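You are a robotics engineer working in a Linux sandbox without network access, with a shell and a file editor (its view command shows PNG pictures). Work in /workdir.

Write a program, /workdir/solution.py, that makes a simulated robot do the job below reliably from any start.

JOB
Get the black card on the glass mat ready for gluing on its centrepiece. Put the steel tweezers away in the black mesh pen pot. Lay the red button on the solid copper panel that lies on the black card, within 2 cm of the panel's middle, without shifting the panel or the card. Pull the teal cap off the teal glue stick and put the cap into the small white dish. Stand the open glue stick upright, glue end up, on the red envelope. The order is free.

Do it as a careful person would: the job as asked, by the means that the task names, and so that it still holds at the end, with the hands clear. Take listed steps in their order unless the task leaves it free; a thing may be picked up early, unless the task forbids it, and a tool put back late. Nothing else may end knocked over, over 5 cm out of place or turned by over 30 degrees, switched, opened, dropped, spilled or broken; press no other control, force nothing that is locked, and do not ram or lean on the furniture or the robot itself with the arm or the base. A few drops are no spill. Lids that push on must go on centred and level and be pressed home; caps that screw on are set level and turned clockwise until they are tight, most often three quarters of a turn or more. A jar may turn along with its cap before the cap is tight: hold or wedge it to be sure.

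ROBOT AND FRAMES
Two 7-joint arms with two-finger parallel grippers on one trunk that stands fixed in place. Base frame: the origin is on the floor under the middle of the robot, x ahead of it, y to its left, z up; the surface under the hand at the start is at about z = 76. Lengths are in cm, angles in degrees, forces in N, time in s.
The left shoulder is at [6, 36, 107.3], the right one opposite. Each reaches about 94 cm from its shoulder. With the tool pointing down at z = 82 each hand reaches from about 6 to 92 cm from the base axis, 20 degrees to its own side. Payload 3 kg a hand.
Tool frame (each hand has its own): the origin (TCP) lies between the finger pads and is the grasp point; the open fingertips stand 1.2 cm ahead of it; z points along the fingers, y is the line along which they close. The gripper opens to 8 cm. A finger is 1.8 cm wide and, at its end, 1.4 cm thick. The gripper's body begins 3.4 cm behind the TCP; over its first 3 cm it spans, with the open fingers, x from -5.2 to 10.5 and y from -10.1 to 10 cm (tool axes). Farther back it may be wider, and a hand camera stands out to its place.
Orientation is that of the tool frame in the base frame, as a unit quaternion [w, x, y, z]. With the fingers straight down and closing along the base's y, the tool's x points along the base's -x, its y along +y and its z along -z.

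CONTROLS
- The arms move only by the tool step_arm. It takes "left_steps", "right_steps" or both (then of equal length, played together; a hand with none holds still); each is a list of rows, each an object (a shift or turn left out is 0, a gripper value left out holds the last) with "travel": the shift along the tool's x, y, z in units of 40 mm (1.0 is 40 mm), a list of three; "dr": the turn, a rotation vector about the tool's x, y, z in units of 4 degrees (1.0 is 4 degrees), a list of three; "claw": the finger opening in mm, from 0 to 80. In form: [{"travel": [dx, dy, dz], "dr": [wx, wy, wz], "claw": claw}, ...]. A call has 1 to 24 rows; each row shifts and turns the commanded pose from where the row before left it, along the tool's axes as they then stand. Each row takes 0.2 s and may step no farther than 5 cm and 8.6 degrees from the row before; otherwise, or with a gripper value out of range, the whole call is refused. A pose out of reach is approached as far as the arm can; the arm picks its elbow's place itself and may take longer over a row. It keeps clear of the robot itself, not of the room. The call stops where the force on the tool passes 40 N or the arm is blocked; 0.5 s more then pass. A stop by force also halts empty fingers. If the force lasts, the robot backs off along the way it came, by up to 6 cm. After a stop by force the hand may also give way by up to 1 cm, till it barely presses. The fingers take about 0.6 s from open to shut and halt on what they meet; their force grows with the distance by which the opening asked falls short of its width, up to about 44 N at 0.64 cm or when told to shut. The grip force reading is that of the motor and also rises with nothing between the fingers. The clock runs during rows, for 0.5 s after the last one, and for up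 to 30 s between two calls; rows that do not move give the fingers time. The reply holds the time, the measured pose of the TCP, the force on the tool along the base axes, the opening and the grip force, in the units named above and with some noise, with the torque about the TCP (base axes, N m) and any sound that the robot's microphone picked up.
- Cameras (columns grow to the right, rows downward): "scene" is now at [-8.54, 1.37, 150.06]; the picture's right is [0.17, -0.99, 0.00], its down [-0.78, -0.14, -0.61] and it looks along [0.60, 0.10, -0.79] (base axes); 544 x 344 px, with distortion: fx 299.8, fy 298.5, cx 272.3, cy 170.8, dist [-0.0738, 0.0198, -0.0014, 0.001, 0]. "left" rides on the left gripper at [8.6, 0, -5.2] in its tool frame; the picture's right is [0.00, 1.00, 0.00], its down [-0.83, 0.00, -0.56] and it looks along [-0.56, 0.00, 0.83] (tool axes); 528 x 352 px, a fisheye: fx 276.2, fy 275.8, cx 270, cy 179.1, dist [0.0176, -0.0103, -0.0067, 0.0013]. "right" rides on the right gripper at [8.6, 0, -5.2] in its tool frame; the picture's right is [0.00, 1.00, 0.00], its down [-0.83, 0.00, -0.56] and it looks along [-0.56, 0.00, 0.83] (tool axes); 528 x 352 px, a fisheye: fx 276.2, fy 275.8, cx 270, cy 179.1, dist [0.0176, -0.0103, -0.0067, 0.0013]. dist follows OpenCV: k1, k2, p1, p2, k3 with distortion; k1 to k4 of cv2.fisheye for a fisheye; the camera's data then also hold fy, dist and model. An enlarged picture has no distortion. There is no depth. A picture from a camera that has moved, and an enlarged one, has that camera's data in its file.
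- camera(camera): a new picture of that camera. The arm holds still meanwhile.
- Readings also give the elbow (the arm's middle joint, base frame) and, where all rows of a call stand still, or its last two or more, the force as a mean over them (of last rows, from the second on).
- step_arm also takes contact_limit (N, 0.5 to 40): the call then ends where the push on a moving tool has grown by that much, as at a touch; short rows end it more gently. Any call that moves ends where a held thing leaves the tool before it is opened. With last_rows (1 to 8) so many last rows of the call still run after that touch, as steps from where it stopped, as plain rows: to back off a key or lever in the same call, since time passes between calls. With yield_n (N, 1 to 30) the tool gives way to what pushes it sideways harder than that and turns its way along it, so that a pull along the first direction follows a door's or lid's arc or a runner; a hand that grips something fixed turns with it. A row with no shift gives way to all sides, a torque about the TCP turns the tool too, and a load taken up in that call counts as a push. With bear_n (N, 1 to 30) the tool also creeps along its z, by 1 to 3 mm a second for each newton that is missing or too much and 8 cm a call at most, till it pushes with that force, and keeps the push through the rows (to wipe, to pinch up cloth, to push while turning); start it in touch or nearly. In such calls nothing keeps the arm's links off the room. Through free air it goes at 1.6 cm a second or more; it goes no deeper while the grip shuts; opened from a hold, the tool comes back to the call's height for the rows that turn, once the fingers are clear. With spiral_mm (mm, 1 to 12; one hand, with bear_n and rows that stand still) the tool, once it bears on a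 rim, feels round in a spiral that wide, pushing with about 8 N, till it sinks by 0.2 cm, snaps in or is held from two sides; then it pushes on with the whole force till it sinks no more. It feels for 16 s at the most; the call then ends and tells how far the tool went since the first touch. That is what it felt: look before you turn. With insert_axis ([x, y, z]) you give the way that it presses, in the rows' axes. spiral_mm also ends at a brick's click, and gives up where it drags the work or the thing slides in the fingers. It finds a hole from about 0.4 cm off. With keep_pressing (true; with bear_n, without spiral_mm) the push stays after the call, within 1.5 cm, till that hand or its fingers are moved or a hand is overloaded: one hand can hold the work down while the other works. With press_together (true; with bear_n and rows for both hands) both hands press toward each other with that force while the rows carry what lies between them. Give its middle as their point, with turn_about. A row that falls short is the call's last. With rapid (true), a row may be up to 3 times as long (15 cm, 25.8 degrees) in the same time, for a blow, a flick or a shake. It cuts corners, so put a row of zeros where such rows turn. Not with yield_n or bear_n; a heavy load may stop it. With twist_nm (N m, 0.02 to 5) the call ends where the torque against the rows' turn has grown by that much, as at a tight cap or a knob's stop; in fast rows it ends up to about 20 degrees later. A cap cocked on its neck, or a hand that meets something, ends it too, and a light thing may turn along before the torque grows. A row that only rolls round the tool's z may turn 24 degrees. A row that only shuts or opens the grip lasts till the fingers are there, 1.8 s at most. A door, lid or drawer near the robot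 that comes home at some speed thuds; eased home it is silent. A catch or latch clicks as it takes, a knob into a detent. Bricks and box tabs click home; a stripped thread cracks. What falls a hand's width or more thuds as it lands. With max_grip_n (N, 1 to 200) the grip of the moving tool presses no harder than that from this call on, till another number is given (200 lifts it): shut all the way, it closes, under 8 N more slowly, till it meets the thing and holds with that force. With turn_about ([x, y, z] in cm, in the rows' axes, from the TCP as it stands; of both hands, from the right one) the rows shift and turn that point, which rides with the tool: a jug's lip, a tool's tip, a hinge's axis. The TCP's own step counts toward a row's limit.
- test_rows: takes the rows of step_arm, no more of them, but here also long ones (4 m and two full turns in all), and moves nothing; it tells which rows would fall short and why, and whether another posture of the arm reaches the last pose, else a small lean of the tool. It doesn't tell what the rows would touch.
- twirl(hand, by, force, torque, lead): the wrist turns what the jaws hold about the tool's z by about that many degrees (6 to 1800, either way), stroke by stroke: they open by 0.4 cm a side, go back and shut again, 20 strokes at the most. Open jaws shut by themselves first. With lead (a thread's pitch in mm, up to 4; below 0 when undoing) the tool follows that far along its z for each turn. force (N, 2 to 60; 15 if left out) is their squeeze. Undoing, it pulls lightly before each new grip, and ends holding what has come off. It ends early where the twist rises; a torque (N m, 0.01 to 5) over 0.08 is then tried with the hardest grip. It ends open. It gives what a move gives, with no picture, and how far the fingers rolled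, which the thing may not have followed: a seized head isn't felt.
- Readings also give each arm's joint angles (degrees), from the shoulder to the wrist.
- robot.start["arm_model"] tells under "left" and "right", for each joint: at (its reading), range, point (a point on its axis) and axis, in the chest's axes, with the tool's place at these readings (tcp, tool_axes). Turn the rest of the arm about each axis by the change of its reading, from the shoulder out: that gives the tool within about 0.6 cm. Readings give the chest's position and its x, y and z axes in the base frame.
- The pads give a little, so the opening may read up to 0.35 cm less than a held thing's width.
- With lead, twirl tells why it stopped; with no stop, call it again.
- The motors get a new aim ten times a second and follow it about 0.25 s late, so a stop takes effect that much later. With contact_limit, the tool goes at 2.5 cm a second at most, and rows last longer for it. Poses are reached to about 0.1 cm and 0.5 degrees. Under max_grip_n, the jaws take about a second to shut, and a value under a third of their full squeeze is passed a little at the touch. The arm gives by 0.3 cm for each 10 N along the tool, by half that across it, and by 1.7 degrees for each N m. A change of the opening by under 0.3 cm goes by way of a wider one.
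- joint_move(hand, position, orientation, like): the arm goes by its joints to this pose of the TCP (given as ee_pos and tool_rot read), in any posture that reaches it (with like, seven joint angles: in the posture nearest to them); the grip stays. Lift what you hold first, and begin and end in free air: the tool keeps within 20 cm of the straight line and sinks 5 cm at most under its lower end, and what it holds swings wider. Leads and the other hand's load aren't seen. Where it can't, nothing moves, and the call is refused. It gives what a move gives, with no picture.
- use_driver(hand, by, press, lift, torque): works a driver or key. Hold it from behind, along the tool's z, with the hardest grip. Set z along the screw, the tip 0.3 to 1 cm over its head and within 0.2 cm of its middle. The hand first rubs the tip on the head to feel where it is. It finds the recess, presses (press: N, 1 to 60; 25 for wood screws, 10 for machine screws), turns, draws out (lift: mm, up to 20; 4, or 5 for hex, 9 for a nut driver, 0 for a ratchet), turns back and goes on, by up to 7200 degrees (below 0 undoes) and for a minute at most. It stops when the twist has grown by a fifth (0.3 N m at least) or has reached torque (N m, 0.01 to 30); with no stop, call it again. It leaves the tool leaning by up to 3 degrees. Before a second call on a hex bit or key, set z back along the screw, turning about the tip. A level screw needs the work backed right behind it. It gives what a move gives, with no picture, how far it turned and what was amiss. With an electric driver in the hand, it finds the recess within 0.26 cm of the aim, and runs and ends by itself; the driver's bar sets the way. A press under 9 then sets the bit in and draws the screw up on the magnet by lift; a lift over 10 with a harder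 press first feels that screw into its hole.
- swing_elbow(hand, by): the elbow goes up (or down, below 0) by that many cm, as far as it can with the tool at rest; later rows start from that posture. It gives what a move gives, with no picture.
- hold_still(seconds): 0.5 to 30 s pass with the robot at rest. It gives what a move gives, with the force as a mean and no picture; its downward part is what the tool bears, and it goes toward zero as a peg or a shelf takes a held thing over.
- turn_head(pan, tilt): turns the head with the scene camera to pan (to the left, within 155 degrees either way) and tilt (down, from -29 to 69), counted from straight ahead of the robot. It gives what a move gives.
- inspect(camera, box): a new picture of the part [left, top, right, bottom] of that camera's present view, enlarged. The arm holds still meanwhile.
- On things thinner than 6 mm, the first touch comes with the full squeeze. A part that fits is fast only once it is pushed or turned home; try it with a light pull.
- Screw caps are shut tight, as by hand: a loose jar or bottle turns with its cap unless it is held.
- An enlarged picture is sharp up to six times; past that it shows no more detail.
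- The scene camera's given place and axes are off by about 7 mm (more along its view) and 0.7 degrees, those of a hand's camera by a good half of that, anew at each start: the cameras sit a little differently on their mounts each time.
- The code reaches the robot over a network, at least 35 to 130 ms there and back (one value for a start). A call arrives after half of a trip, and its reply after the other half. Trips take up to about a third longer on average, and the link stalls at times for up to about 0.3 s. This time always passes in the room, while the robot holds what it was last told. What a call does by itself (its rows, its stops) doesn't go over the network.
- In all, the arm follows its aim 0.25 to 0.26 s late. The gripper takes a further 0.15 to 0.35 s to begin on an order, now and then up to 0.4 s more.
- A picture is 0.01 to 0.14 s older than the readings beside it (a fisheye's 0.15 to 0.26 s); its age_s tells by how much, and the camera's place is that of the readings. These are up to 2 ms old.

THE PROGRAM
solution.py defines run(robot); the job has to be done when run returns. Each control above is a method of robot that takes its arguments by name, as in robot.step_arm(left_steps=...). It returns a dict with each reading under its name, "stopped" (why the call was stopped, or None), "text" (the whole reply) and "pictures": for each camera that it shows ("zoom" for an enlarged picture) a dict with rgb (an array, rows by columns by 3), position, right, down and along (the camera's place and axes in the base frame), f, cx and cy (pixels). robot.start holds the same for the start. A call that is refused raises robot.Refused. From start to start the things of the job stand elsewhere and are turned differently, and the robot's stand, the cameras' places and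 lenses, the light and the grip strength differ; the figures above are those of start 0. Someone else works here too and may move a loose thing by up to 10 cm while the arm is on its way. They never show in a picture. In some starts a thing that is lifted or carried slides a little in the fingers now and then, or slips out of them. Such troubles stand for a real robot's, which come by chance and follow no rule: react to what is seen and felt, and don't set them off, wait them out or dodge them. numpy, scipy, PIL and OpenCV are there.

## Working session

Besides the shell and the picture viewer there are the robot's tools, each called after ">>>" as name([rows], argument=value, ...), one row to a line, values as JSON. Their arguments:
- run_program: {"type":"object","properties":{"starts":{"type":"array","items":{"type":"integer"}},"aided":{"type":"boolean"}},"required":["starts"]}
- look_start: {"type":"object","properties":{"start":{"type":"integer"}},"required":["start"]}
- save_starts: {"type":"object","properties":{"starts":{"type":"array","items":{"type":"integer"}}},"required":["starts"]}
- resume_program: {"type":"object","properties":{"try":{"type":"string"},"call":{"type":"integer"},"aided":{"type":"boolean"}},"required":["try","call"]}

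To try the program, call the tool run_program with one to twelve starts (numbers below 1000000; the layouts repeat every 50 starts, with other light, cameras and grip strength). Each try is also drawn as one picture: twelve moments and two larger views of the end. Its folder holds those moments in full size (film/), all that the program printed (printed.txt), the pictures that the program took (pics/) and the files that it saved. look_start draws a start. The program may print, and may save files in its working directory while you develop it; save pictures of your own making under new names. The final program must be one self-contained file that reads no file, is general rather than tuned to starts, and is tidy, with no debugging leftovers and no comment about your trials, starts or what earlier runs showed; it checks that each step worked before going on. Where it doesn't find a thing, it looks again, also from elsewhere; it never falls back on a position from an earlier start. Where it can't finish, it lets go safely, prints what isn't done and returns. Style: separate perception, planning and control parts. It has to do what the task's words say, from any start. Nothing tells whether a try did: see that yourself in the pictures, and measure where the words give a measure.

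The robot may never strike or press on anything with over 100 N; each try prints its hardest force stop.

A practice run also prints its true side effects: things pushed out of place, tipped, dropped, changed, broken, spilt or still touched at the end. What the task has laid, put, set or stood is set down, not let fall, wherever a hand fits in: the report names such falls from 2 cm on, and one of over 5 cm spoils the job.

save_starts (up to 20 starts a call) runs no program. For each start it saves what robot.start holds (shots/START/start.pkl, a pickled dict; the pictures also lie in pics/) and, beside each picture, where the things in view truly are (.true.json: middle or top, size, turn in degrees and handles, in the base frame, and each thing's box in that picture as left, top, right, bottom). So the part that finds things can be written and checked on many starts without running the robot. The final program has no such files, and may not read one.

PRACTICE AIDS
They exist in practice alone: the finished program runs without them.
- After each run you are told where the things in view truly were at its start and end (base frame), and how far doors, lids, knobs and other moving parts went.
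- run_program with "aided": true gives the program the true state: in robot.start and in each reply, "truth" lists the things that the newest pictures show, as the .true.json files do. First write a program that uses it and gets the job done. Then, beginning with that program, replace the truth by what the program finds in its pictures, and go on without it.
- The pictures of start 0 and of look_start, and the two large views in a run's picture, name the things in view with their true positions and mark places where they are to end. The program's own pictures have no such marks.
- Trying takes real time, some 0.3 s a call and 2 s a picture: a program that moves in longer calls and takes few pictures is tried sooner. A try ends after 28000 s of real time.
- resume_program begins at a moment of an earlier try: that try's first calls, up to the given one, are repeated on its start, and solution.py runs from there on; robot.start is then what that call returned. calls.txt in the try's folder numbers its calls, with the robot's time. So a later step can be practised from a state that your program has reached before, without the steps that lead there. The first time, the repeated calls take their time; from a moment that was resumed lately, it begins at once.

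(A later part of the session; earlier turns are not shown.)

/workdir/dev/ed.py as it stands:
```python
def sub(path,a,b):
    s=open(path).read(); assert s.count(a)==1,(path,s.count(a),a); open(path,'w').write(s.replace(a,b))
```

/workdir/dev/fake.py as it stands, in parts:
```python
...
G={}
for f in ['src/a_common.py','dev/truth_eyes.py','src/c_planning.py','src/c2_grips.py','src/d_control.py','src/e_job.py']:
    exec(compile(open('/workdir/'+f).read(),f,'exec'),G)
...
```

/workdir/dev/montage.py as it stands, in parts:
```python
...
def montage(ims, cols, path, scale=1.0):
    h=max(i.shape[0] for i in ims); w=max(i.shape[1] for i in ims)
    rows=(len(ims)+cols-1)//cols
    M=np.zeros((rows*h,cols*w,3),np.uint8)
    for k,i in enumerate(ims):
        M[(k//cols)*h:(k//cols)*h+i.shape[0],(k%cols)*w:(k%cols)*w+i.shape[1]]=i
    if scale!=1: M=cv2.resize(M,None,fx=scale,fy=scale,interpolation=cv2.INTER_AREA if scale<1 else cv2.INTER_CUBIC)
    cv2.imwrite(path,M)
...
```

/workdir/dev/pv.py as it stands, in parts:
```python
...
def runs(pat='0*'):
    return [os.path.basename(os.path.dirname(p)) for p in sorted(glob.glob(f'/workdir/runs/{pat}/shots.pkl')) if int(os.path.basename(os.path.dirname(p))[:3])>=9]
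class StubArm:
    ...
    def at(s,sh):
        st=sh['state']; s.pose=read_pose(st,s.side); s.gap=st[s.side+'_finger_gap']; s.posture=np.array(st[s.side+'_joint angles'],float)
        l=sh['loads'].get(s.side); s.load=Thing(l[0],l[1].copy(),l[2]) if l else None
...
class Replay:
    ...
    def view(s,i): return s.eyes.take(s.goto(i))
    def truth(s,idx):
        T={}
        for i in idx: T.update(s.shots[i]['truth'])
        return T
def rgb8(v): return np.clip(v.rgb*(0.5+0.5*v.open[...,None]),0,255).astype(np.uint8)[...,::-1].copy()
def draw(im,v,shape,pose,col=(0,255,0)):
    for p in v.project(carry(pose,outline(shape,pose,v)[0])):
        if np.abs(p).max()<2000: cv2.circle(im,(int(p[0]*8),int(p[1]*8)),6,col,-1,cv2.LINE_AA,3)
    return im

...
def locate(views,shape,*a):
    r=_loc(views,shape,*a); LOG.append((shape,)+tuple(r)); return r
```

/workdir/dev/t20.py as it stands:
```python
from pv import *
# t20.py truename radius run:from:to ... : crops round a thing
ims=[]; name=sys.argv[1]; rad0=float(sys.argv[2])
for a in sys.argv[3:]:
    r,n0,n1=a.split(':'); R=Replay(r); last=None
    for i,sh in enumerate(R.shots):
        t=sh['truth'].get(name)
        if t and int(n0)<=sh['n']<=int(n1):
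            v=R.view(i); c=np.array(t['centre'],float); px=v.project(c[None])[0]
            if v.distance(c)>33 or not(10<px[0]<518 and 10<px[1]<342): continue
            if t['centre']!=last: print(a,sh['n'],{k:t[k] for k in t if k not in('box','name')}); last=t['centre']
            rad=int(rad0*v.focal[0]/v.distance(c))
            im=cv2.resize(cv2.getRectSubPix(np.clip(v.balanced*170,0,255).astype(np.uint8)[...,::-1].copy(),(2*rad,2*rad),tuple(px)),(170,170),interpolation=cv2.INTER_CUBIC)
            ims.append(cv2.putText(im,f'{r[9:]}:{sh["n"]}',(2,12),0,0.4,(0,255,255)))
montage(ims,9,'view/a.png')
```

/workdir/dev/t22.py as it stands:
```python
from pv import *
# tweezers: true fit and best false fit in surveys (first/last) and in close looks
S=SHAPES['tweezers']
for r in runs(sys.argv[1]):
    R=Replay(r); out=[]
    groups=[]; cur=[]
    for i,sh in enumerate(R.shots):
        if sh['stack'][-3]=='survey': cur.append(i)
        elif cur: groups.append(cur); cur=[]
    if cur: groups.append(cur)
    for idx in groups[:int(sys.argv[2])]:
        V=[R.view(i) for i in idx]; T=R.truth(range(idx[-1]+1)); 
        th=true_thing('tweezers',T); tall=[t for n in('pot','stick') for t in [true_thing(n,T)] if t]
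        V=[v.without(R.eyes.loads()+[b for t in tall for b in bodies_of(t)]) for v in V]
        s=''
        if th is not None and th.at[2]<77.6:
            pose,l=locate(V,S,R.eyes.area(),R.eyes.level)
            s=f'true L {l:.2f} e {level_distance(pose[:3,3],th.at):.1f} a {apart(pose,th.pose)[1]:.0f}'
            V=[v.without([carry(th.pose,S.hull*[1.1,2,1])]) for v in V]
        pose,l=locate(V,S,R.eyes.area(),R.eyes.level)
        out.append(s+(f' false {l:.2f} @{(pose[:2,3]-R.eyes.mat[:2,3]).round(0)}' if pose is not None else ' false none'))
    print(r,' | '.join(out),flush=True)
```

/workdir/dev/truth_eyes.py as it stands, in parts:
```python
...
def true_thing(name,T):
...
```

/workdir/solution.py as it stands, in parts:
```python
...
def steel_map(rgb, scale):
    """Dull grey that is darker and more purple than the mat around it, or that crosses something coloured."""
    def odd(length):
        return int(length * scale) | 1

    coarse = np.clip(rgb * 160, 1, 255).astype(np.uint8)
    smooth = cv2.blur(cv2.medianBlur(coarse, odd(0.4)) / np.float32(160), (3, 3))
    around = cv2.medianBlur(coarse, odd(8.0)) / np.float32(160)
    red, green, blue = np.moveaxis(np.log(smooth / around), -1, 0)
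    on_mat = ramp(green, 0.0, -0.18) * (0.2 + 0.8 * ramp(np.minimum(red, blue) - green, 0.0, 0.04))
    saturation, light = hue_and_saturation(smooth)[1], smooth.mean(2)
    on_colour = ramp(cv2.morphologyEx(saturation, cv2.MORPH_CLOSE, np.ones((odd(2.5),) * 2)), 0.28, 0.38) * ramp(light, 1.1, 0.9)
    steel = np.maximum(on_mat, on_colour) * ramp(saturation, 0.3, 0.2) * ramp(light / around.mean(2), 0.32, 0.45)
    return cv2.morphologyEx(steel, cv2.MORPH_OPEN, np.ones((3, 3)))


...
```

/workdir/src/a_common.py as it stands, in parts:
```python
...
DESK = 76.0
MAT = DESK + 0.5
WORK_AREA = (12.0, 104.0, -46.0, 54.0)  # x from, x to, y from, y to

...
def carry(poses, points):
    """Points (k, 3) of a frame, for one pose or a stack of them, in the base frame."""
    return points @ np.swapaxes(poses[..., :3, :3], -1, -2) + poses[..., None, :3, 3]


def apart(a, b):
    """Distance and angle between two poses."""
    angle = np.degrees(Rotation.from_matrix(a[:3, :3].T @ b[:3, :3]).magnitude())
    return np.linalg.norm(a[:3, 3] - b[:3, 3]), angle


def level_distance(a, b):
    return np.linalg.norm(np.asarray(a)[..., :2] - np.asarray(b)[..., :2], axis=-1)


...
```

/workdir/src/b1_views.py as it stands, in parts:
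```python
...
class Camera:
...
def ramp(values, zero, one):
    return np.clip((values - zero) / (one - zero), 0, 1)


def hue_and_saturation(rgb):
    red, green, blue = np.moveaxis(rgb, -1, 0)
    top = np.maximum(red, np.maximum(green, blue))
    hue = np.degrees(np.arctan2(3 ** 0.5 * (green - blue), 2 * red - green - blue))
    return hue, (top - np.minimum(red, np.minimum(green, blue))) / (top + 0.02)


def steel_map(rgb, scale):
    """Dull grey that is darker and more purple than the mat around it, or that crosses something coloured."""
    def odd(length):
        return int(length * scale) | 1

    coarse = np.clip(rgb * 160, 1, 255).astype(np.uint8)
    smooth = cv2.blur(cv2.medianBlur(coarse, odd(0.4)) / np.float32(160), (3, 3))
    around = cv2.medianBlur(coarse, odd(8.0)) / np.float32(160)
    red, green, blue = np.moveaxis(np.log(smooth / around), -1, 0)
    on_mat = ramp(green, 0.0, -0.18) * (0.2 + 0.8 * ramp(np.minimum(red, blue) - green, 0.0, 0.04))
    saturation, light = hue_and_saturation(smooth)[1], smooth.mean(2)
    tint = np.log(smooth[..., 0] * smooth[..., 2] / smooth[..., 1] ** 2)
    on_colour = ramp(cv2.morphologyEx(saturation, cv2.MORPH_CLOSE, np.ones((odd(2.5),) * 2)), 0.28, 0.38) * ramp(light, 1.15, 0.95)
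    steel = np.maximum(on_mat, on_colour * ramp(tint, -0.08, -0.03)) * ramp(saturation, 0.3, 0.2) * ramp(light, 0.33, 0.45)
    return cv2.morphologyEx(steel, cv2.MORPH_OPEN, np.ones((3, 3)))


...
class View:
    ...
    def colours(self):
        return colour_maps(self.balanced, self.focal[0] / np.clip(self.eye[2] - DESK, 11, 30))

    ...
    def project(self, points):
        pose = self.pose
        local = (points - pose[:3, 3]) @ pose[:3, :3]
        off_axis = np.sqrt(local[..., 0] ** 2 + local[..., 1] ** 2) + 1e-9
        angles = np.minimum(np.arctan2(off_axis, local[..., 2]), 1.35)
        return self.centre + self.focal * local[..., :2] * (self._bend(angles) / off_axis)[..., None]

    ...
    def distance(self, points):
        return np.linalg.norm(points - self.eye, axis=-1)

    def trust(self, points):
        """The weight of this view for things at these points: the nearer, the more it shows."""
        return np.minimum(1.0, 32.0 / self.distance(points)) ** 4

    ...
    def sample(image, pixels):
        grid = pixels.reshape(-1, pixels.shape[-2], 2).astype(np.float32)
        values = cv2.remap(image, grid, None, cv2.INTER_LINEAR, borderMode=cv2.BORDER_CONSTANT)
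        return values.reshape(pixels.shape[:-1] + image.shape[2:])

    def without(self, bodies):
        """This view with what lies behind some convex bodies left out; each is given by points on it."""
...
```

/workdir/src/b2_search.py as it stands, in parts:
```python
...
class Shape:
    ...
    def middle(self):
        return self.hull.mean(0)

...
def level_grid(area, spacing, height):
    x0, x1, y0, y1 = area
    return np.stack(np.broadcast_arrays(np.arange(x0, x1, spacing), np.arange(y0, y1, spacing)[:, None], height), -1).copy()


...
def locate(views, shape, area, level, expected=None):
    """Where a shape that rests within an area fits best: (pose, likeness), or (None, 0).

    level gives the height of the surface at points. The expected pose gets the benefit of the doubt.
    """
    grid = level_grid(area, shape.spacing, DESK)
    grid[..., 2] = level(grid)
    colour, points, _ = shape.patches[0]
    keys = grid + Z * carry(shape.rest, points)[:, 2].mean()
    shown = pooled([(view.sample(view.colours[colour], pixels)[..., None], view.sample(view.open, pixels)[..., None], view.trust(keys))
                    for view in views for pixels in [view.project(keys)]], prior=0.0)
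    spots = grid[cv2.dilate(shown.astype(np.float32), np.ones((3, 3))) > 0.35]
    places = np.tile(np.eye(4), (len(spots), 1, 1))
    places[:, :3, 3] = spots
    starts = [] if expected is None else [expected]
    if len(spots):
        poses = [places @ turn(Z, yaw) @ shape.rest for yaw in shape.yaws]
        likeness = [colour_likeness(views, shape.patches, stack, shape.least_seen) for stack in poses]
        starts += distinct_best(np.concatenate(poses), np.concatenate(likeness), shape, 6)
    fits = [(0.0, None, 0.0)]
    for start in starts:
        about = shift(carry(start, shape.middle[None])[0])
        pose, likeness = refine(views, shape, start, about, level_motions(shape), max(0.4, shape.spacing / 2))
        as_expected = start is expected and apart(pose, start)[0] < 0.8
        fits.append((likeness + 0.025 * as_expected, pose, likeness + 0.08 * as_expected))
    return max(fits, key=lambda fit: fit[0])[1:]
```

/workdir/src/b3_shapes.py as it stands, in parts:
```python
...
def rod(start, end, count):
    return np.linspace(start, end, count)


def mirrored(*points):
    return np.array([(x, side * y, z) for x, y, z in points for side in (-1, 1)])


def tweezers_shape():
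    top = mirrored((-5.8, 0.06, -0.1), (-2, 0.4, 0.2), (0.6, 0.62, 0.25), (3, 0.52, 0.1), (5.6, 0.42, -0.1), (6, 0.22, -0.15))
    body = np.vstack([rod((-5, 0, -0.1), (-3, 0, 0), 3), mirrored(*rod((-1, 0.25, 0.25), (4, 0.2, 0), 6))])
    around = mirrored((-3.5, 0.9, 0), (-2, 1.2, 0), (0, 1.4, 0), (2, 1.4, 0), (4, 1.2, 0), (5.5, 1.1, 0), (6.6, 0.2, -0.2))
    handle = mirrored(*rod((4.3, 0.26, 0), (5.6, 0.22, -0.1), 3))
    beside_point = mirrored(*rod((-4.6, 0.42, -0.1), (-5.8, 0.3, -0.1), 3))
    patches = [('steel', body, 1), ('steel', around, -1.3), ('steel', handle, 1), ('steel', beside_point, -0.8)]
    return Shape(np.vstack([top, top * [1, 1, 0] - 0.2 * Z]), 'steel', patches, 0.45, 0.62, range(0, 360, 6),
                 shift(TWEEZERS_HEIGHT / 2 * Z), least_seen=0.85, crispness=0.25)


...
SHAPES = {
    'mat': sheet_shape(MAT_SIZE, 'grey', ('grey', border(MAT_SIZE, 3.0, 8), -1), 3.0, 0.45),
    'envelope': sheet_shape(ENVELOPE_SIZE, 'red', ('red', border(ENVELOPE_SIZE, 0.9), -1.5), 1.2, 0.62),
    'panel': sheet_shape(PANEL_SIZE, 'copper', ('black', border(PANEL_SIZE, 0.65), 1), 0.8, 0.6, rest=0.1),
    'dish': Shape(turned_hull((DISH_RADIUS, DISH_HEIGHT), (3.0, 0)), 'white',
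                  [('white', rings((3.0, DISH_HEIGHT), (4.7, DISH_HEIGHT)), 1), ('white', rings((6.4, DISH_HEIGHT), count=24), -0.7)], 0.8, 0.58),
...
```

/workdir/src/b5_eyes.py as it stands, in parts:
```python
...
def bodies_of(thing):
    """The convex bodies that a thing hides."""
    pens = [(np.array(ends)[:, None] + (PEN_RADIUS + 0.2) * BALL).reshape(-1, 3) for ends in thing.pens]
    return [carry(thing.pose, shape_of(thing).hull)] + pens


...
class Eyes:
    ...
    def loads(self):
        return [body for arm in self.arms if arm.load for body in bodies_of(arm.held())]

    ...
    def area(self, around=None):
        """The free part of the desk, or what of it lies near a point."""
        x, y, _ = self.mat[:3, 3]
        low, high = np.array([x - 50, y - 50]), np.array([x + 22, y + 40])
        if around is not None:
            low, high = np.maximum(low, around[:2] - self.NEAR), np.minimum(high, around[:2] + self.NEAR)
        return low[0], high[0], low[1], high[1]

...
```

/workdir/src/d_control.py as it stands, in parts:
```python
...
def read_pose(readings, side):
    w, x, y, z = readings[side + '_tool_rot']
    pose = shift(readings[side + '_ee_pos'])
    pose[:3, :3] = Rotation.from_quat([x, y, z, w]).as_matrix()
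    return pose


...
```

View /workdir/view/a.png

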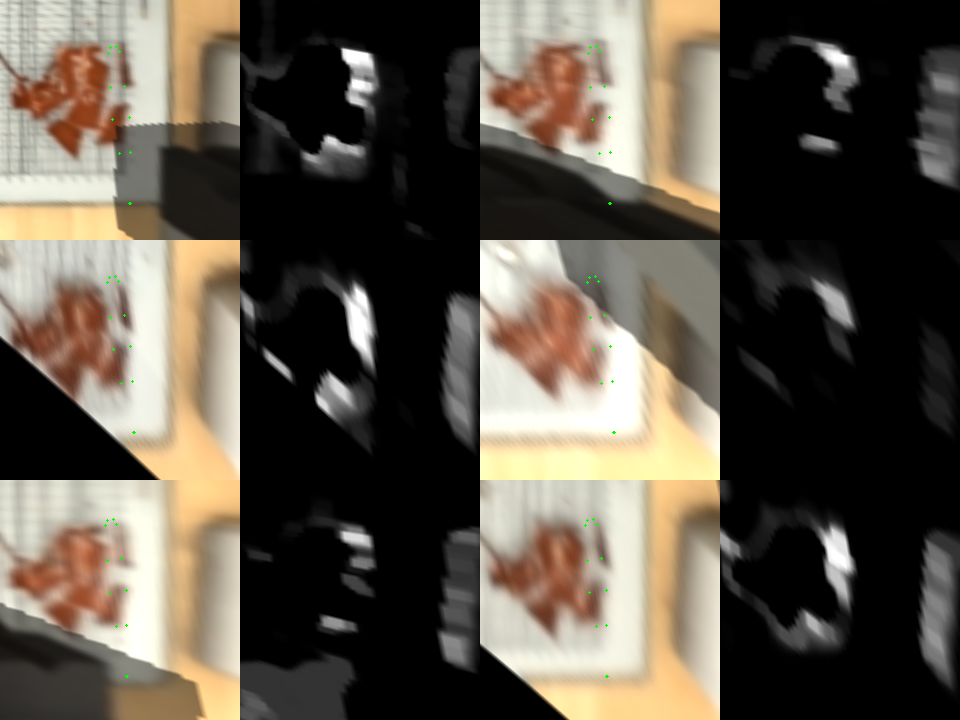

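```bash
cd /workdir && cat > /tmp/e.py <<'E'
from ed import sub
sub('src/b3_shapes.py',"""    body = np.vstack([rod((-5, 0, -0.1), (-3, 0, 0), 3), mirrored(*rod((-1, 0.25, 0.25), (4, 0.2, 0), 6))])
""","""    body = mirrored(*rod((-1, 0.25, 0.25), (3.5, 0.2, 0), 6))
    legs = np.vstack([rod((-4.8, 0, -0.1), (-2.8, 0, 0), 4), mirrored(*rod((-2.2, 0.12, 0.1), (-1, 0.2, 0.2), 2))])
""")
sub('src/b3_shapes.py',"""[('steel', body, 1), ('steel', around, -1.3),""","""[('steel', body, 1), ('steel', legs, 1), ('steel', around, -1.3),""")
sub('src/b1_views.py',"ramp(light, 1.15, 0.95)","ramp(light, 1.1, 0.9)")
E
dev/py /tmp/e.py
(dev/py dev/t22.py '01[12]*' 2 > /tmp/o1.txt 2>&1 & dev/py dev/t22.py '01[34]*' 2 > /tmp/o2.txt 2>&1; wait; cat /tmp/o1.txt /tmp/o2.txt)
```

```text
011_start12 true L 0.64 e 0.1 a 2 false 0.41 @[13. 24.] |  false 0.40 @[14. 22.]
011_start21 true L 0.63 e 0.1 a 2 false 0.41 @[13. 24.] |  false 0.43 @[14. 22.]
012_start0 true L 0.68 e 0.1 a 1 false 0.34 @[ 12. -18.] |  false 0.35 @[14. 21.]
012_start1 true L 0.68 e 0.1 a 1 false 0.40 @[14. 22.] |  false 0.36 @[14. 21.]
012_start2 true L 0.67 e 0.1 a 1 false 0.48 @[13. 25.] |  false 0.46 @[13. 24.]
012_start3 true L 0.67 e 0.1 a 2 false 0.35 @[ 12. -18.] |  false 0.31 @[ 12. -18.]
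012_start4 true L 0.67 e 0.1 a 2 false 0.46 @[13. 25.] |  false 0.45 @[13. 24.]
012_start5 true L 0.70 e 0.2 a 1 false 0.50 @[13. 24.] |  false 0.51 @[14. 25.]
013_start6 true L 0.67 e 0.1 a 1 false 0.35 @[ 12. -18.] | true L 0.65 e 0.1 a 0 false 0.35 @[ 12. -18.]
013_start7 true L 0.68 e 0.2 a 1 false 0.36 @[ 12. -18.] | true L 0.68 e 0.2 a 2 false 0.34 @[ 12. -18.]
013_start8 true L 0.63 e 0.3 a 1 false 0.35 @[ 12. -18.] | true L 0.62 e 0.3 a 2 false 0.35 @[ 12. -18.]
014_start11 true L 0.67 e 0.2 a 1 false 0.37 @[15. 22.]
014_start13 true L 0.64 e 0.2 a 2 false 0.38 @[14. 22.]
014_start9 true L 0.66 e 0.1 a 1 false 0.45 @[14. 24.]
```

```bash
cd /workdir && cat > dev/t25.py <<'E'
from pv import *
# tweezers in single views: true fits (by background) and the best false fits
S=SHAPES['tweezers']
for r in runs(sys.argv[1]):
    R=Replay(r); tr=[]; fa=[]
    for i,sh in enumerate(R.shots):
        if sh['stack'][-3] in('survey','meet'): continue
        T=R.truth(range(i+1)); th=true_thing('tweezers',T); v=R.view(i)
        tall=[t for n in('pot','stick') for t in [true_thing(n,T)] if t]
        v=v.without(R.eyes.loads()+[b for t in tall for b in bodies_of(t)])
        held=any(l[0]=='tweezers' for l in sh['loads'].values())
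        if th is not None and not held and th.at[2]<77.6 and 'steel craft tweezers' in sh['truth']:
            px=v.project(carry(th.pose,S.hull))
            if v.distance(th.at)<28 and v.sample(v.open,px[None]).mean()>0.8:
                pose,l=locate([v],S,R.eyes.area(th.at),R.eyes.level)
                e=level_distance(pose[:3,3],th.at) if pose is not None else 99; a=apart(pose,th.pose)[1] if pose is not None else 99
                tr.append(f'{sh["n"]}:{l:.2f}'+(f'(BAD e{e:.1f} a{a:.0f})' if e>0.6 or a>5 else ''))
            v=v.without([carry(th.pose,S.hull*[1.1,2,1])])
        pose,l=locate([v],S,R.eyes.area(read_pose(sh['state'],sh['side'])[:3,3]),R.eyes.level)
        if pose is not None: fa.append((round(float(l),2),sh['n'],(pose[:2,3]-R.eyes.mat[:2,3]).round(0).tolist()))
    print(r,'TRUE',' '.join(tr),'FALSE',sorted(fa)[::-1][:3],flush=True)
E
(dev/py dev/t25.py '01[12]*' > /tmp/o1.txt 2>&1 & dev/py dev/t25.py '01[34]*' > /tmp/o2.txt 2>&1; wait; cat /tmp/o1.txt /tmp/o2.txt)
```

```text
011_start12 TRUE 48:0.72 50:0.72 FALSE [(0.48, 28, [-47.0, -7.0]), (0.4, 36, [-10.0, 8.0]), (0.37, 42, [-15.0, -11.0])]
011_start21 TRUE 48:0.72 50:0.73 FALSE [(0.34, 48, [12.0, -18.0])]
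012_start0 TRUE 46:0.72 48:0.69 FALSE [(0.33, 46, [12.0, -18.0]), (0.33, 34, [-13.0, -6.0]), (0.32, 48, [-4.0, -8.0])]
012_start1 TRUE 46:0.73 48:0.74 FALSE [(0.42, 34, [-15.0, -9.0]), (0.35, 46, [12.0, -18.0])]
012_start2 TRUE 47:0.74 49:0.73 FALSE [(0.34, 47, [12.0, -18.0]), (0.32, 35, [0.0, 9.0])]
012_start3 TRUE 43:0.73 45:0.73 FALSE [(0.33, 43, [12.0, -18.0])]
012_start4 TRUE 51:0.73 53:0.73 FALSE [(0.34, 118, [-15.0, -11.0]), (0.34, 51, [12.0, -18.0])]
012_start5 TRUE 57:0.74 59:0.72 FALSE [(0.36, 59, [-4.0, -10.0]), (0.33, 57, [12.0, -18.0])]
013_start6 TRUE 82:0.71 84:0.71 FALSE [(0.52, 212, [9.0, -40.0]), (0.5, 166, [8.0, -39.0]), (0.47, 200, [7.0, -36.0])]
013_start7 TRUE 141:0.73 143:0.74 FALSE [(0.33, 141, [12.0, -18.0]), (0.26, 26, [-47.0, 17.0])]
013_start8 TRUE 78:0.72 80:0.70 110:0.76 112:0.72 FALSE [(0.35, 110, [12.0, -18.0]), (0.33, 112, [13.0, -19.0]), (0.33, 78, [12.0, -18.0])]
014_start11 TRUE 45:0.73 47:0.75 58:0.83 97:0.55(BAD e0.8 a179) 100:0.81 102:0.83 113:0.94 138:0.95 140:0.89 158:0.93 160:0.93 171:0.75 196:0.74 198:0.53 FALSE [(0.64, 102, [-46.0, 0.0]), (0.6, 85, [-47.0, 12.0]), (0.39, 118, [-14.0, 13.0])]
014_start13 TRUE 45:0.72 47:0.69 58:0.91 103:0.92 105:0.90 116:0.95 161:0.95 163:0.93 174:0.67 183:0.54(BAD e0.2 a177) 199:0.67 201:0.51(BAD e0.2 a176) FALSE [(0.45, 143, [-48.0, -7.0]), (0.37, 121, [-14.0, 13.0]), (0.37, 63, [-14.0, 13.0])]
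014_start9 TRUE  FALSE []
```

```bash
cd /workdir && dev/py - <<'E'
from pv import *
R=Replay('014_start11'); m=R.eyes.mat[:3,3]; print(m); ims=[]; S=SHAPES['tweezers']
for n,dx,dy in ((102,-46,0),(85,-47,12),(97,None,0),(198,None,0)):
    i=[k for k,sh in enumerate(R.shots) if sh['n']==n][0]; v=R.view(i); th=true_thing('tweezers',R.truth(range(i+1)))
    at=m+[dx,dy,0] if dx else th.at
    pose,l=locate([v],S,(at[0]-1.5,at[0]+1.5,at[1]-1.5,at[1]+1.5),R.eyes.level); print(n,th.at,pose[:3,3],l)
    ims+= [draw(rgb8(v),v,S,pose),np.dstack([(v.colours['steel']*255).astype(np.uint8)]*3)]
montage(ims,4,'view/a.png',0.7)
E
```

```text
[63.98 14.67 76.5 ]
102 [27.5  4.4 76.3] [17.54 14.78 76.28] 0.6401107213869468
85 [27.5  4.4 76.3] [17.35 26.49 76.28] 0.6054745776648686
97 [27.5  4.4 76.3] [26.88  4.83 76.28] 0.5477875543866092
198 [54.3 18.3 76.8] [54.41 18.06 76.78] 0.5273247976303186
```

View /workdir/view/a.png

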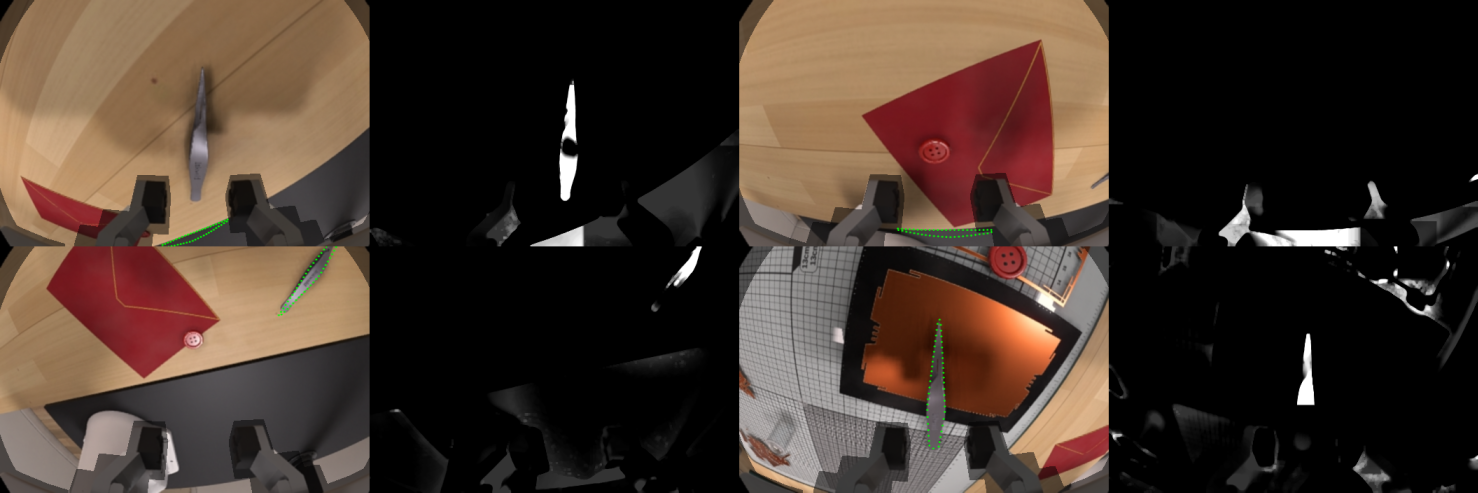

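```bash
cd /workdir && dev/py - <<'E'
from pv import *
for r in runs('01[0-4]*'):
    R=Replay(r); m=R.eyes.mat[:3,3]; V=[R.view(i) for i in R.first]
    g=level_grid((5,45,-30,45),0.25,DESK); tot=0; w=0
    for v in V:
        px=v.project(g); c=v.sample(v.balanced,px); o=v.sample(v.open,px)*v.trust(g); h,s=hue_and_saturation(c)
        tot=tot+o*(s>0.25); w=w+o
    f=(tot/(w+1e-6)); out=[]
    for ys in (slice(0,100),slice(100,200),slice(200,300)):
        col=(f[ys]*(w[ys]>0.01)).sum(0)/((w[ys]>0.01).sum(0)+1e-6); out.append(5+0.25*np.argmax(col>0.5))
    T=R.truth(R.first)
    print(r,m[:2].round(1),'edge',out,'rel',round(out[1]-m[0],1),'button',T['button']['centre'][:2],'env',T['red envelope']['centre'][:2],'pot',T['pen pot']['centre'][:2])
E
```

```text
010_start10 [79.   9.6] edge [np.float64(24.0), np.float64(24.0), np.float64(24.0)] rel -55.0 button [49.8, 6.8] env [44.1, 30.4] pot [38.3, -17.8]
010_start12 [64.   9.6] edge [np.float64(17.5), np.float64(17.75), np.float64(17.25)] rel -46.3 button [22.5, 8.7] env [36.9, 18.7] pot [22.0, 1.0]
010_start14 [79.   9.6] edge [np.float64(24.25), np.float64(24.25), np.float64(24.0)] rel -54.7 button [53.1, 17.0] env [39.8, 22.0] pot [48.3, 9.6]
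010_start18 [64.1 14.7] edge [np.float64(17.5), np.float64(17.75), np.float64(17.5)] rel -46.3 button [19.8, 23.3] env [26.6, 13.9] pot [28.7, -21.8]
010_start21 [64.   9.7] edge [np.float64(17.75), np.float64(17.75), np.float64(18.0)] rel -46.3 button [40.5, 29.5] env [27.2, -2.8] pot [38.8, 12.5]
010_start24 [64.  19.6] edge [np.float64(17.75), np.float64(18.0), np.float64(17.75)] rel -46.0 button [29.7, 18.6] env [35.6, 30.5] pot [40.6, -17.3]
010_start28 [64.1 19.6] edge [np.float64(18.0), np.float64(18.0), np.float64(17.5)] rel -46.1 button [39.5, 18.7] env [31.3, 4.3] pot [31.2, -16.2]
010_start4 [69.   9.5] edge [np.float64(22.25), np.float64(22.25), np.float64(22.25)] rel -46.8 button [35.5, 0.4] env [40.0, 22.5] pot [44.1, -5.1]
011_start12 [64.   9.6] edge [np.float64(17.75), np.float64(17.75), np.float64(17.5)] rel -46.3 button [22.5, 8.7] env [36.9, 18.7] pot [22.0, 1.0]
011_start21 [64.1  9.6] edge [np.float64(17.5), np.float64(17.75), np.float64(17.75)] rel -46.3 button [40.5, 29.5] env [27.2, -2.8] pot [38.8, 12.5]
012_start0 [69.1 19.5] edge [np.float64(19.25), np.float64(19.5), np.float64(22.25)] rel -49.6 button [37.0, -6.4] env [40.7, 32.1] pot [27.4, -3.6]
012_start1 [74.1  4.7] edge [np.float64(24.25), np.float64(22.0), np.float64(24.0)] rel -52.1 button [28.9, 9.5] env [43.0, 22.7] pot [48.3, 1.8]
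012_start2 [64.  14.6] edge [np.float64(17.5), np.float64(17.75), np.float64(17.5)] rel -46.3 button [25.4, 27.9] env [34.9, 26.0] pot [29.7, 9.5]
012_start3 [69.1  9.5] edge [np.float64(22.25), np.float64(19.25), np.float64(22.25)] rel -49.8 button [39.2, -5.8] env [38.7, 24.9] pot [34.9, 5.2]
012_start4 [69.   9.5] edge [np.float64(22.0), np.float64(22.0), np.float64(22.5)] rel -47.0 button [35.5, 0.4] env [40.0, 22.5] pot [44.1, -5.1]
012_start5 [64.  19.6] edge [np.float64(17.5), np.float64(17.5), np.float64(17.5)] rel -46.5 button [40.7, 38.5] env [30.5, 28.6] pot [36.1, 12.2]
013_start6 [69.1 14.6] edge [np.float64(22.0), np.float64(22.0), np.float64(22.0)] rel -47.1 button [46.4, 27.5] env [30.2, 23.6] pot [33.8, -8.7]
013_start7 [64.   4.6] edge [np.float64(17.75), np.float64(17.75), np.float64(17.5)] rel -46.3 button [30.7, 12.2] env [31.3, 22.4] pot [31.0, 0.3]
013_start8 [64.1  4.6] edge [np.float64(17.75), np.float64(18.0), np.float64(17.5)] rel -46.1 button [23.3, 23.1] env [35.4, 8.1] pot [25.4, -10.9]
014_start11 [64.  14.7] edge [np.float64(17.5), np.float64(17.5), np.float64(17.25)] rel -46.5 button [40.9, 30.4] env [28.5, 24.0] pot [25.4, -19.4]
014_start13 [64.1 14.6] edge [np.float64(18.0), np.float64(18.0), np.float64(17.75)] rel -46.1 button [37.3, 35.3] env [34.6, 19.4] pot [28.7, -7.0]
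014_start9 [64.1 14.6] edge [np.float64(17.5), np.float64(17.75), np.float64(17.5)] rel -46.3 button [42.0, 16.5] env [28.3, 25.8] pot [29.5, -13.5]
```

```bash
cd /workdir && dev/py - <<'E'
from pv import *
ims=[]
for r in ('010_start10','012_start1','012_start0','012_start4','014_start11'):
    R=Replay(r); V=[R.view(i) for i in R.first]
    g=level_grid((5,65,-45,55),0.22,DESK); tot=0; w=0
    for v in V:
        px=v.project(g); c=v.sample(v.balanced,px); o=v.sample(v.open,px)*v.trust(g)**2
        tot=tot+o[...,None]*c; w=w+o
    im=np.clip(tot/(w[...,None]+1e-9)*170,0,255).astype(np.uint8)[...,::-1].copy()
    for x in range(10,65,5): cv2.line(im,(int((x-5)/.22),0),(int((x-5)/.22),10),(0,255,0)); cv2.putText(im,str(x),(int((x-5)/.22)-7,22),0,0.33,(0,255,0))
    ims.append(im)
montage(ims,5,'view/a.png')
E
```

```text
(no output)
```

View /workdir/view/a.png

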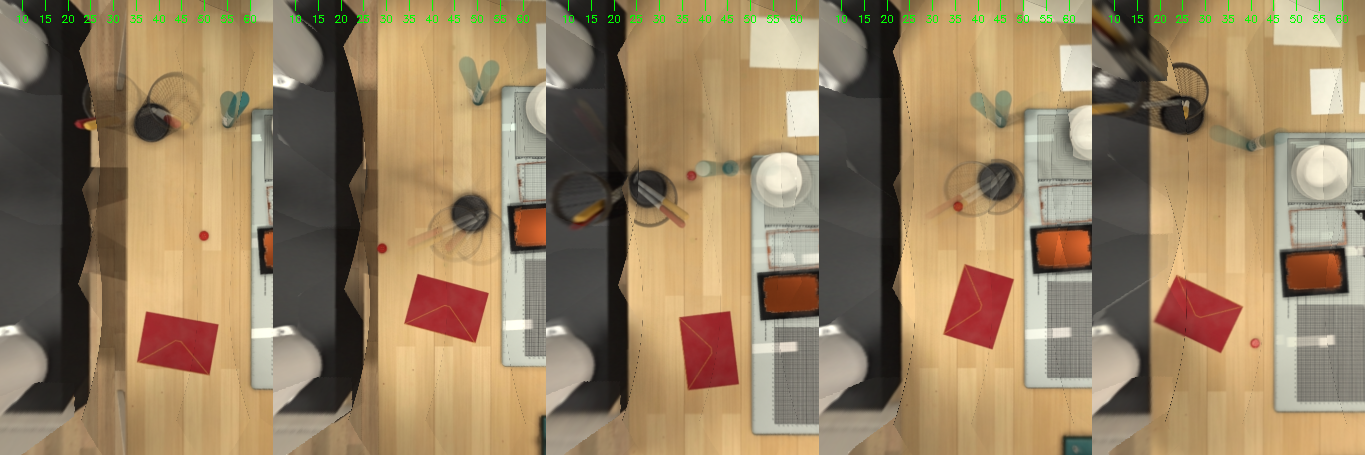

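```bash
cd /workdir && cp src/b1_views.py /tmp/b1_keep.py && cat > /tmp/e.py <<'E'
from ed import sub
sub('src/b1_views.py',"""    on_colour = ramp(cv2.morphologyEx(saturation, cv2.MORPH_CLOSE, np.ones((odd(2.5),) * 2)), 0.28, 0.38) * ramp(light, 1.1, 0.9)
    steel = np.maximum(on_mat, on_colour * ramp(tint, -0.08, -0.03)) * ramp(saturation, 0.3, 0.2) * ramp(light, 0.33, 0.45)
""","""    anywhere = ramp(tint, -0.06, -0.01) * ramp(light, 1.05, 0.85)
    steel = np.maximum(on_mat, anywhere) * ramp(saturation, 0.3, 0.2) * ramp(light, 0.33, 0.45)
""")
sub('src/a_common.py',"WORK_AREA =","DESK_EDGE = 46.2                        # from the mat's middle to the desk's near edge\nWORK_AREA =")
sub('src/b5_eyes.py',"np.array([x - 50, y - 50])","np.array([x - DESK_EDGE + 0.3, y - 50])")
sub('src/b2_search.py',"""        fits.append((likeness + 0.025 * as_expected, pose, likeness + 0.08 * as_expected))
""","""        if carry(pose, shape.middle[None])[0, 0] > area[0]:
            fits.append((likeness + 0.025 * as_expected, pose, likeness + 0.08 * as_expected))
""")
E
dev/py /tmp/e.py
(dev/py dev/t25.py '01[12]*' > /tmp/o1.txt 2>&1 & dev/py dev/t25.py '01[34]*' > /tmp/o2.txt 2>&1; wait; cat /tmp/o1.txt /tmp/o2.txt)
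(dev/py dev/t22.py '01[12]*' 2 > /tmp/o1.txt 2>&1 & dev/py dev/t22.py '01[34]*' 2 > /tmp/o2.txt 2>&1; wait; cat /tmp/o1.txt /tmp/o2.txt)
```

```text
011_start12 TRUE 48:0.74 50:0.71 FALSE [(0.48, 42, [1.0, 12.0]), (0.45, 118, [-10.0, -14.0]), (0.45, 34, [0.0, 15.0])]
011_start21 TRUE 48:0.74 50:0.73 FALSE [(0.44, 50, [-4.0, -9.0]), (0.42, 48, [-7.0, -15.0]), (0.39, 76, [-9.0, -6.0])]
012_start0 TRUE 46:0.73 48:0.73 FALSE [(0.46, 48, [-3.0, -8.0]), (0.4, 46, [-6.0, -15.0]), (0.4, 40, [0.0, 13.0])]
012_start1 TRUE 46:0.73 48:0.75 FALSE [(0.44, 121, [-8.0, -15.0]), (0.44, 114, [-10.0, -14.0]), (0.41, 46, [-6.0, -15.0])]
012_start2 TRUE 47:0.75 49:0.74 FALSE [(0.43, 49, [-3.0, -10.0]), (0.41, 47, [-7.0, -15.0]), (0.39, 116, [-7.0, -15.0])]
012_start3 TRUE 43:0.74 45:0.76 FALSE [(0.37, 45, [-3.0, -10.0]), (0.36, 43, [-6.0, -15.0]), (0.35, 40, [0.0, 12.0])]
012_start4 TRUE 51:0.73 53:0.73 FALSE [(0.47, 80, [-9.0, -6.0]), (0.46, 75, [-10.0, -14.0]), (0.45, 123, [-11.0, -14.0])]
012_start5 TRUE 57:0.76 59:0.75 FALSE [(0.49, 43, [-10.0, -6.0]), (0.47, 33, [-9.0, 28.0]), (0.47, 24, [-9.0, 28.0])]
013_start6 TRUE 82:0.72 84:0.73 FALSE [(0.48, 200, [7.0, -40.0]), (0.47, 212, [9.0, -40.0]), (0.47, 157, [7.0, -39.0])]
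013_start7 TRUE 141:0.73 143:0.73 FALSE [(0.48, 135, [-9.0, -14.0]), (0.45, 127, [-11.0, -14.0]), (0.38, 318, [-6.0, -15.0])]
013_start8 TRUE 78:0.72 80:0.70 110:0.76 112:0.72 FALSE [(0.48, 112, [-4.0, -9.0]), (0.41, 110, [-7.0, -15.0]), (0.39, 80, [-4.0, -9.0])]
014_start11 TRUE 45:0.75 47:0.77 58:0.76 97:0.51(BAD e0.8 a179) 100:0.75 102:0.81 113:0.92 138:0.95 140:0.89 158:0.90 160:0.93 171:0.90 196:0.89 198:0.86 FALSE [(0.43, 75, [-9.0, -15.0]), (0.42, 25, [-9.0, 27.0]), (0.41, 196, [0.0, 16.0])]
014_start13 TRUE 45:0.72 47:0.76 58:0.90 103:0.91 105:0.90 116:0.93 161:0.93 163:0.93 174:0.92 183:0.80 199:0.92 201:0.88 FALSE [(0.47, 75, [-10.0, -14.0]), (0.44, 133, [-9.0, -14.0]), (0.44, 126, [-11.0, -6.0])]
014_start9 TRUE  FALSE [(0.44, 25, [-10.0, -6.0])]
011_start12 true L 0.67 e 0.1 a 2 false 0.40 @[-7. 27.] |  false 0.43 @[-5. 27.]
011_start21 true L 0.68 e 0.1 a 2 false 0.40 @[-10. -14.] |  false 0.38 @[-10. -14.]
012_start0 true L 0.70 e 0.1 a 1 false 0.36 @[ 12. -18.] |  false 0.44 @[-9. -6.]
012_start1 true L 0.70 e 0.1 a 1 false 0.39 @[-11. -14.] |  false 0.41 @[-10. -14.]
012_start2 true L 0.69 e 0.1 a 2 false 0.38 @[ 12. -18.] |  false 0.42 @[13. 19.]
012_start3 true L 0.69 e 0.1 a 2 false 0.38 @[ 12. -18.] |  false 0.34 @[ 12. -17.]
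012_start4 true L 0.69 e 0.1 a 2 false 0.38 @[14. 21.] |  false 0.40 @[12. 19.]
012_start5 true L 0.72 e 0.2 a 1 false 0.42 @[-3. 27.] |  false 0.45 @[ 0. 23.]
013_start6 true L 0.68 e 0.1 a 1 false 0.38 @[ 12. -18.] | true L 0.67 e 0.0 a 1 false 0.38 @[ 12. -18.]
013_start7 true L 0.69 e 0.2 a 1 false 0.39 @[ 12. -18.] | true L 0.69 e 0.1 a 1 false 0.37 @[ 12. -18.]
013_start8 true L 0.66 e 0.2 a 1 false 0.38 @[ 12. -18.] | true L 0.66 e 0.3 a 2 false 0.38 @[ -9. -14.]
014_start11 true L 0.69 e 0.2 a 1 false 0.37 @[ 12. -18.]
014_start13 true L 0.66 e 0.2 a 2 false 0.39 @[-10. -14.]
014_start9 true L 0.67 e 0.1 a 1 false 0.39 @[-10. -14.]
```

```bash
cd /workdir && sed -i "s/patches, 0.45, 0.62, range(0, 360, 6)/patches, 0.45, 0.6, range(0, 360, 6)/" src/b3_shapes.py && dev/py - <<'E'
from pv import *
for r in runs():
    R=Replay(r); m=R.eyes.mat[:3,3]; out=[]
    for side in ('left','right'):
        g=level_grid((m[0]-17,m[0]+17,m[1]-29,m[1]+29),0.7,MAT); c=[]
        for i in R.first:
            if R.shots[i]['side']!=side: continue
            v=R.view(i); px=v.project(g); k=v.sample(cv2.blur(v.balanced,(3,3)),px)[(v.sample(v.open,px)>0.99)&(v.distance(g)<45)]
            c+=list(k[(hue_and_saturation(k)[1]<0.25)&(k.mean(1)>0.5)&(k.max(1)<1.15)])
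        c=np.array(c); t=np.log(c[:,0]*c[:,2]/c[:,1]**2); out.append('%s %.3f %.3f %.3f'%(side[0],*np.percentile(t,[10,50,90])))
    print(r,*out)
E
```

```text
009_start0 l -0.111 -0.085 -0.049 r -0.117 -0.096 -0.075
009_start1 l -0.105 -0.081 -0.053 r -0.124 -0.102 -0.057
009_start2 l -0.114 -0.081 -0.047 r -0.117 -0.094 -0.055
009_start3 l -0.111 -0.090 -0.059 r -0.118 -0.098 -0.058
010_start10 l -0.100 -0.079 -0.050 r -0.121 -0.100 -0.068
010_start12 l -0.104 -0.071 -0.039 r -0.108 -0.083 -0.035
010_start14 l -0.113 -0.091 -0.064 r -0.122 -0.104 -0.070
010_start18 l -0.108 -0.073 -0.038 r -0.107 -0.084 -0.040
010_start21 l -0.111 -0.078 -0.048 r -0.107 -0.084 -0.039
010_start24 l -0.116 -0.088 -0.055 r -0.122 -0.100 -0.079
010_start28 l -0.111 -0.085 -0.050 r -0.119 -0.097 -0.075
010_start4 l -0.104 -0.079 -0.049 r -0.117 -0.094 -0.053
011_start12 l -0.104 -0.071 -0.040 r -0.111 -0.084 -0.037
011_start21 l -0.111 -0.077 -0.049 r -0.109 -0.082 -0.040
012_start0 l -0.103 -0.080 -0.046 r -0.116 -0.095 -0.073
012_start1 l -0.101 -0.067 -0.051 r -0.118 -0.095 -0.051
012_start2 l -0.111 -0.078 -0.046 r -0.121 -0.096 -0.060
012_start3 l -0.111 -0.087 -0.060 r -0.114 -0.092 -0.052
012_start4 l -0.102 -0.076 -0.047 r -0.118 -0.093 -0.053
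012_start5 l -0.103 -0.073 -0.037 r -0.112 -0.087 -0.064
013_start6 l -0.108 -0.089 -0.056 r -0.118 -0.095 -0.065
013_start7 l -0.109 -0.085 -0.060 r -0.117 -0.093 -0.054
013_start8 l -0.105 -0.083 -0.057 r -0.117 -0.093 -0.054
014_start11 l -0.111 -0.086 -0.053 r -0.115 -0.092 -0.056
014_start13 l -0.112 -0.088 -0.056 r -0.127 -0.102 -0.071
014_start9 l -0.102 -0.076 -0.045 r -0.113 -0.088 -0.055
```

```bash
cd /workdir && dev/py dev/t20.py button 3 014_start11:39:150 014_start13:39:150 | cut -c1-150; grep -n "grip" runs/012_start3/calls.log | head -3 | cut -c1-200; grep -n "feel_down" runs/012_start3/calls.log | head -3 | cut -c1-200
```

```text
014_start11:39:150 39 {'centre': [30.7, 28.1, 76.2], 'size': [2.2, 2.1, 0.4], 'yaw': 109.0, 'tilt': 0, 'foot_top_z': [76.0, 76.4]}
014_start11:39:150 97 {'centre': [22.3, 18.6, 76.2], 'size': [2.2, 2.1, 0.4], 'yaw': 94.0, 'tilt': 0, 'foot_top_z': [76.0, 76.4]}
014_start13:39:150 39 {'centre': [37.0, 23.5, 76.2], 'size': [2.2, 2.1, 0.4], 'yaw': 61.0, 'tilt': 0, 'foot_top_z': [76.0, 76.4]}
014_start13:39:150 97 {'centre': [28.3, 14.0, 76.2], 'size': [2.2, 2.1, 0.4], 'yaw': 46.0, 'tilt': 0, 'foot_top_z': [76.0, 76.4]}
46:29 t=72.2 step_arm _run_code>work>pick>grip right [39.4, -5.92, 77.25] gap 2.05 F [0.5, -0.9, -0.9] J [33, 22, 7, 145, -12, 13, -99]  
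80:48 t=114.3 step_arm _run_code>work>pick>grip right [76.46, -12.54, 77.75] gap 1.15 F [0.1, -0.7, 1.2] J [22, 58, -5, 73, 6, 50, -42]  
90:58 t=135.9 step_arm carry_on>hand_over_tweezers>meet>grip left [44.1, 24.51, 87.93] gap 0.9 F [0.3, 0.0, -0.1] J [-6, 7, 2, 150, 74, 64, 25]  
45:28 t=70.5 step_arm work>pick>feel_down>creep right [39.33, -5.87, 77.25] gap 4.2 F [0.0, 0.0, -0.4] J [33, 22, 7, 145, -12, 13, -99] stopped in row 10 (right hand): the force on the tool changed by
59:36 t=88.2 step_arm put_in_place>set_down>feel_down>creep right [58.7, 9.51, 77.79] gap 2.05 F [-0.3, 0.3, -0.8] J [38, 49, 4, 89, -5, 42, -61] stopped in row 10 (right hand): the force on the tool 
79:47 t=113.1 step_arm work>pick>feel_down>creep right [76.46, -12.54, 77.74] gap 3.37 F [-0.1, -0.6, 0.7] J [22, 58, -5, 73, 6, 50, -42] stopped in row 9 (right hand): the force on the tool changed b
```

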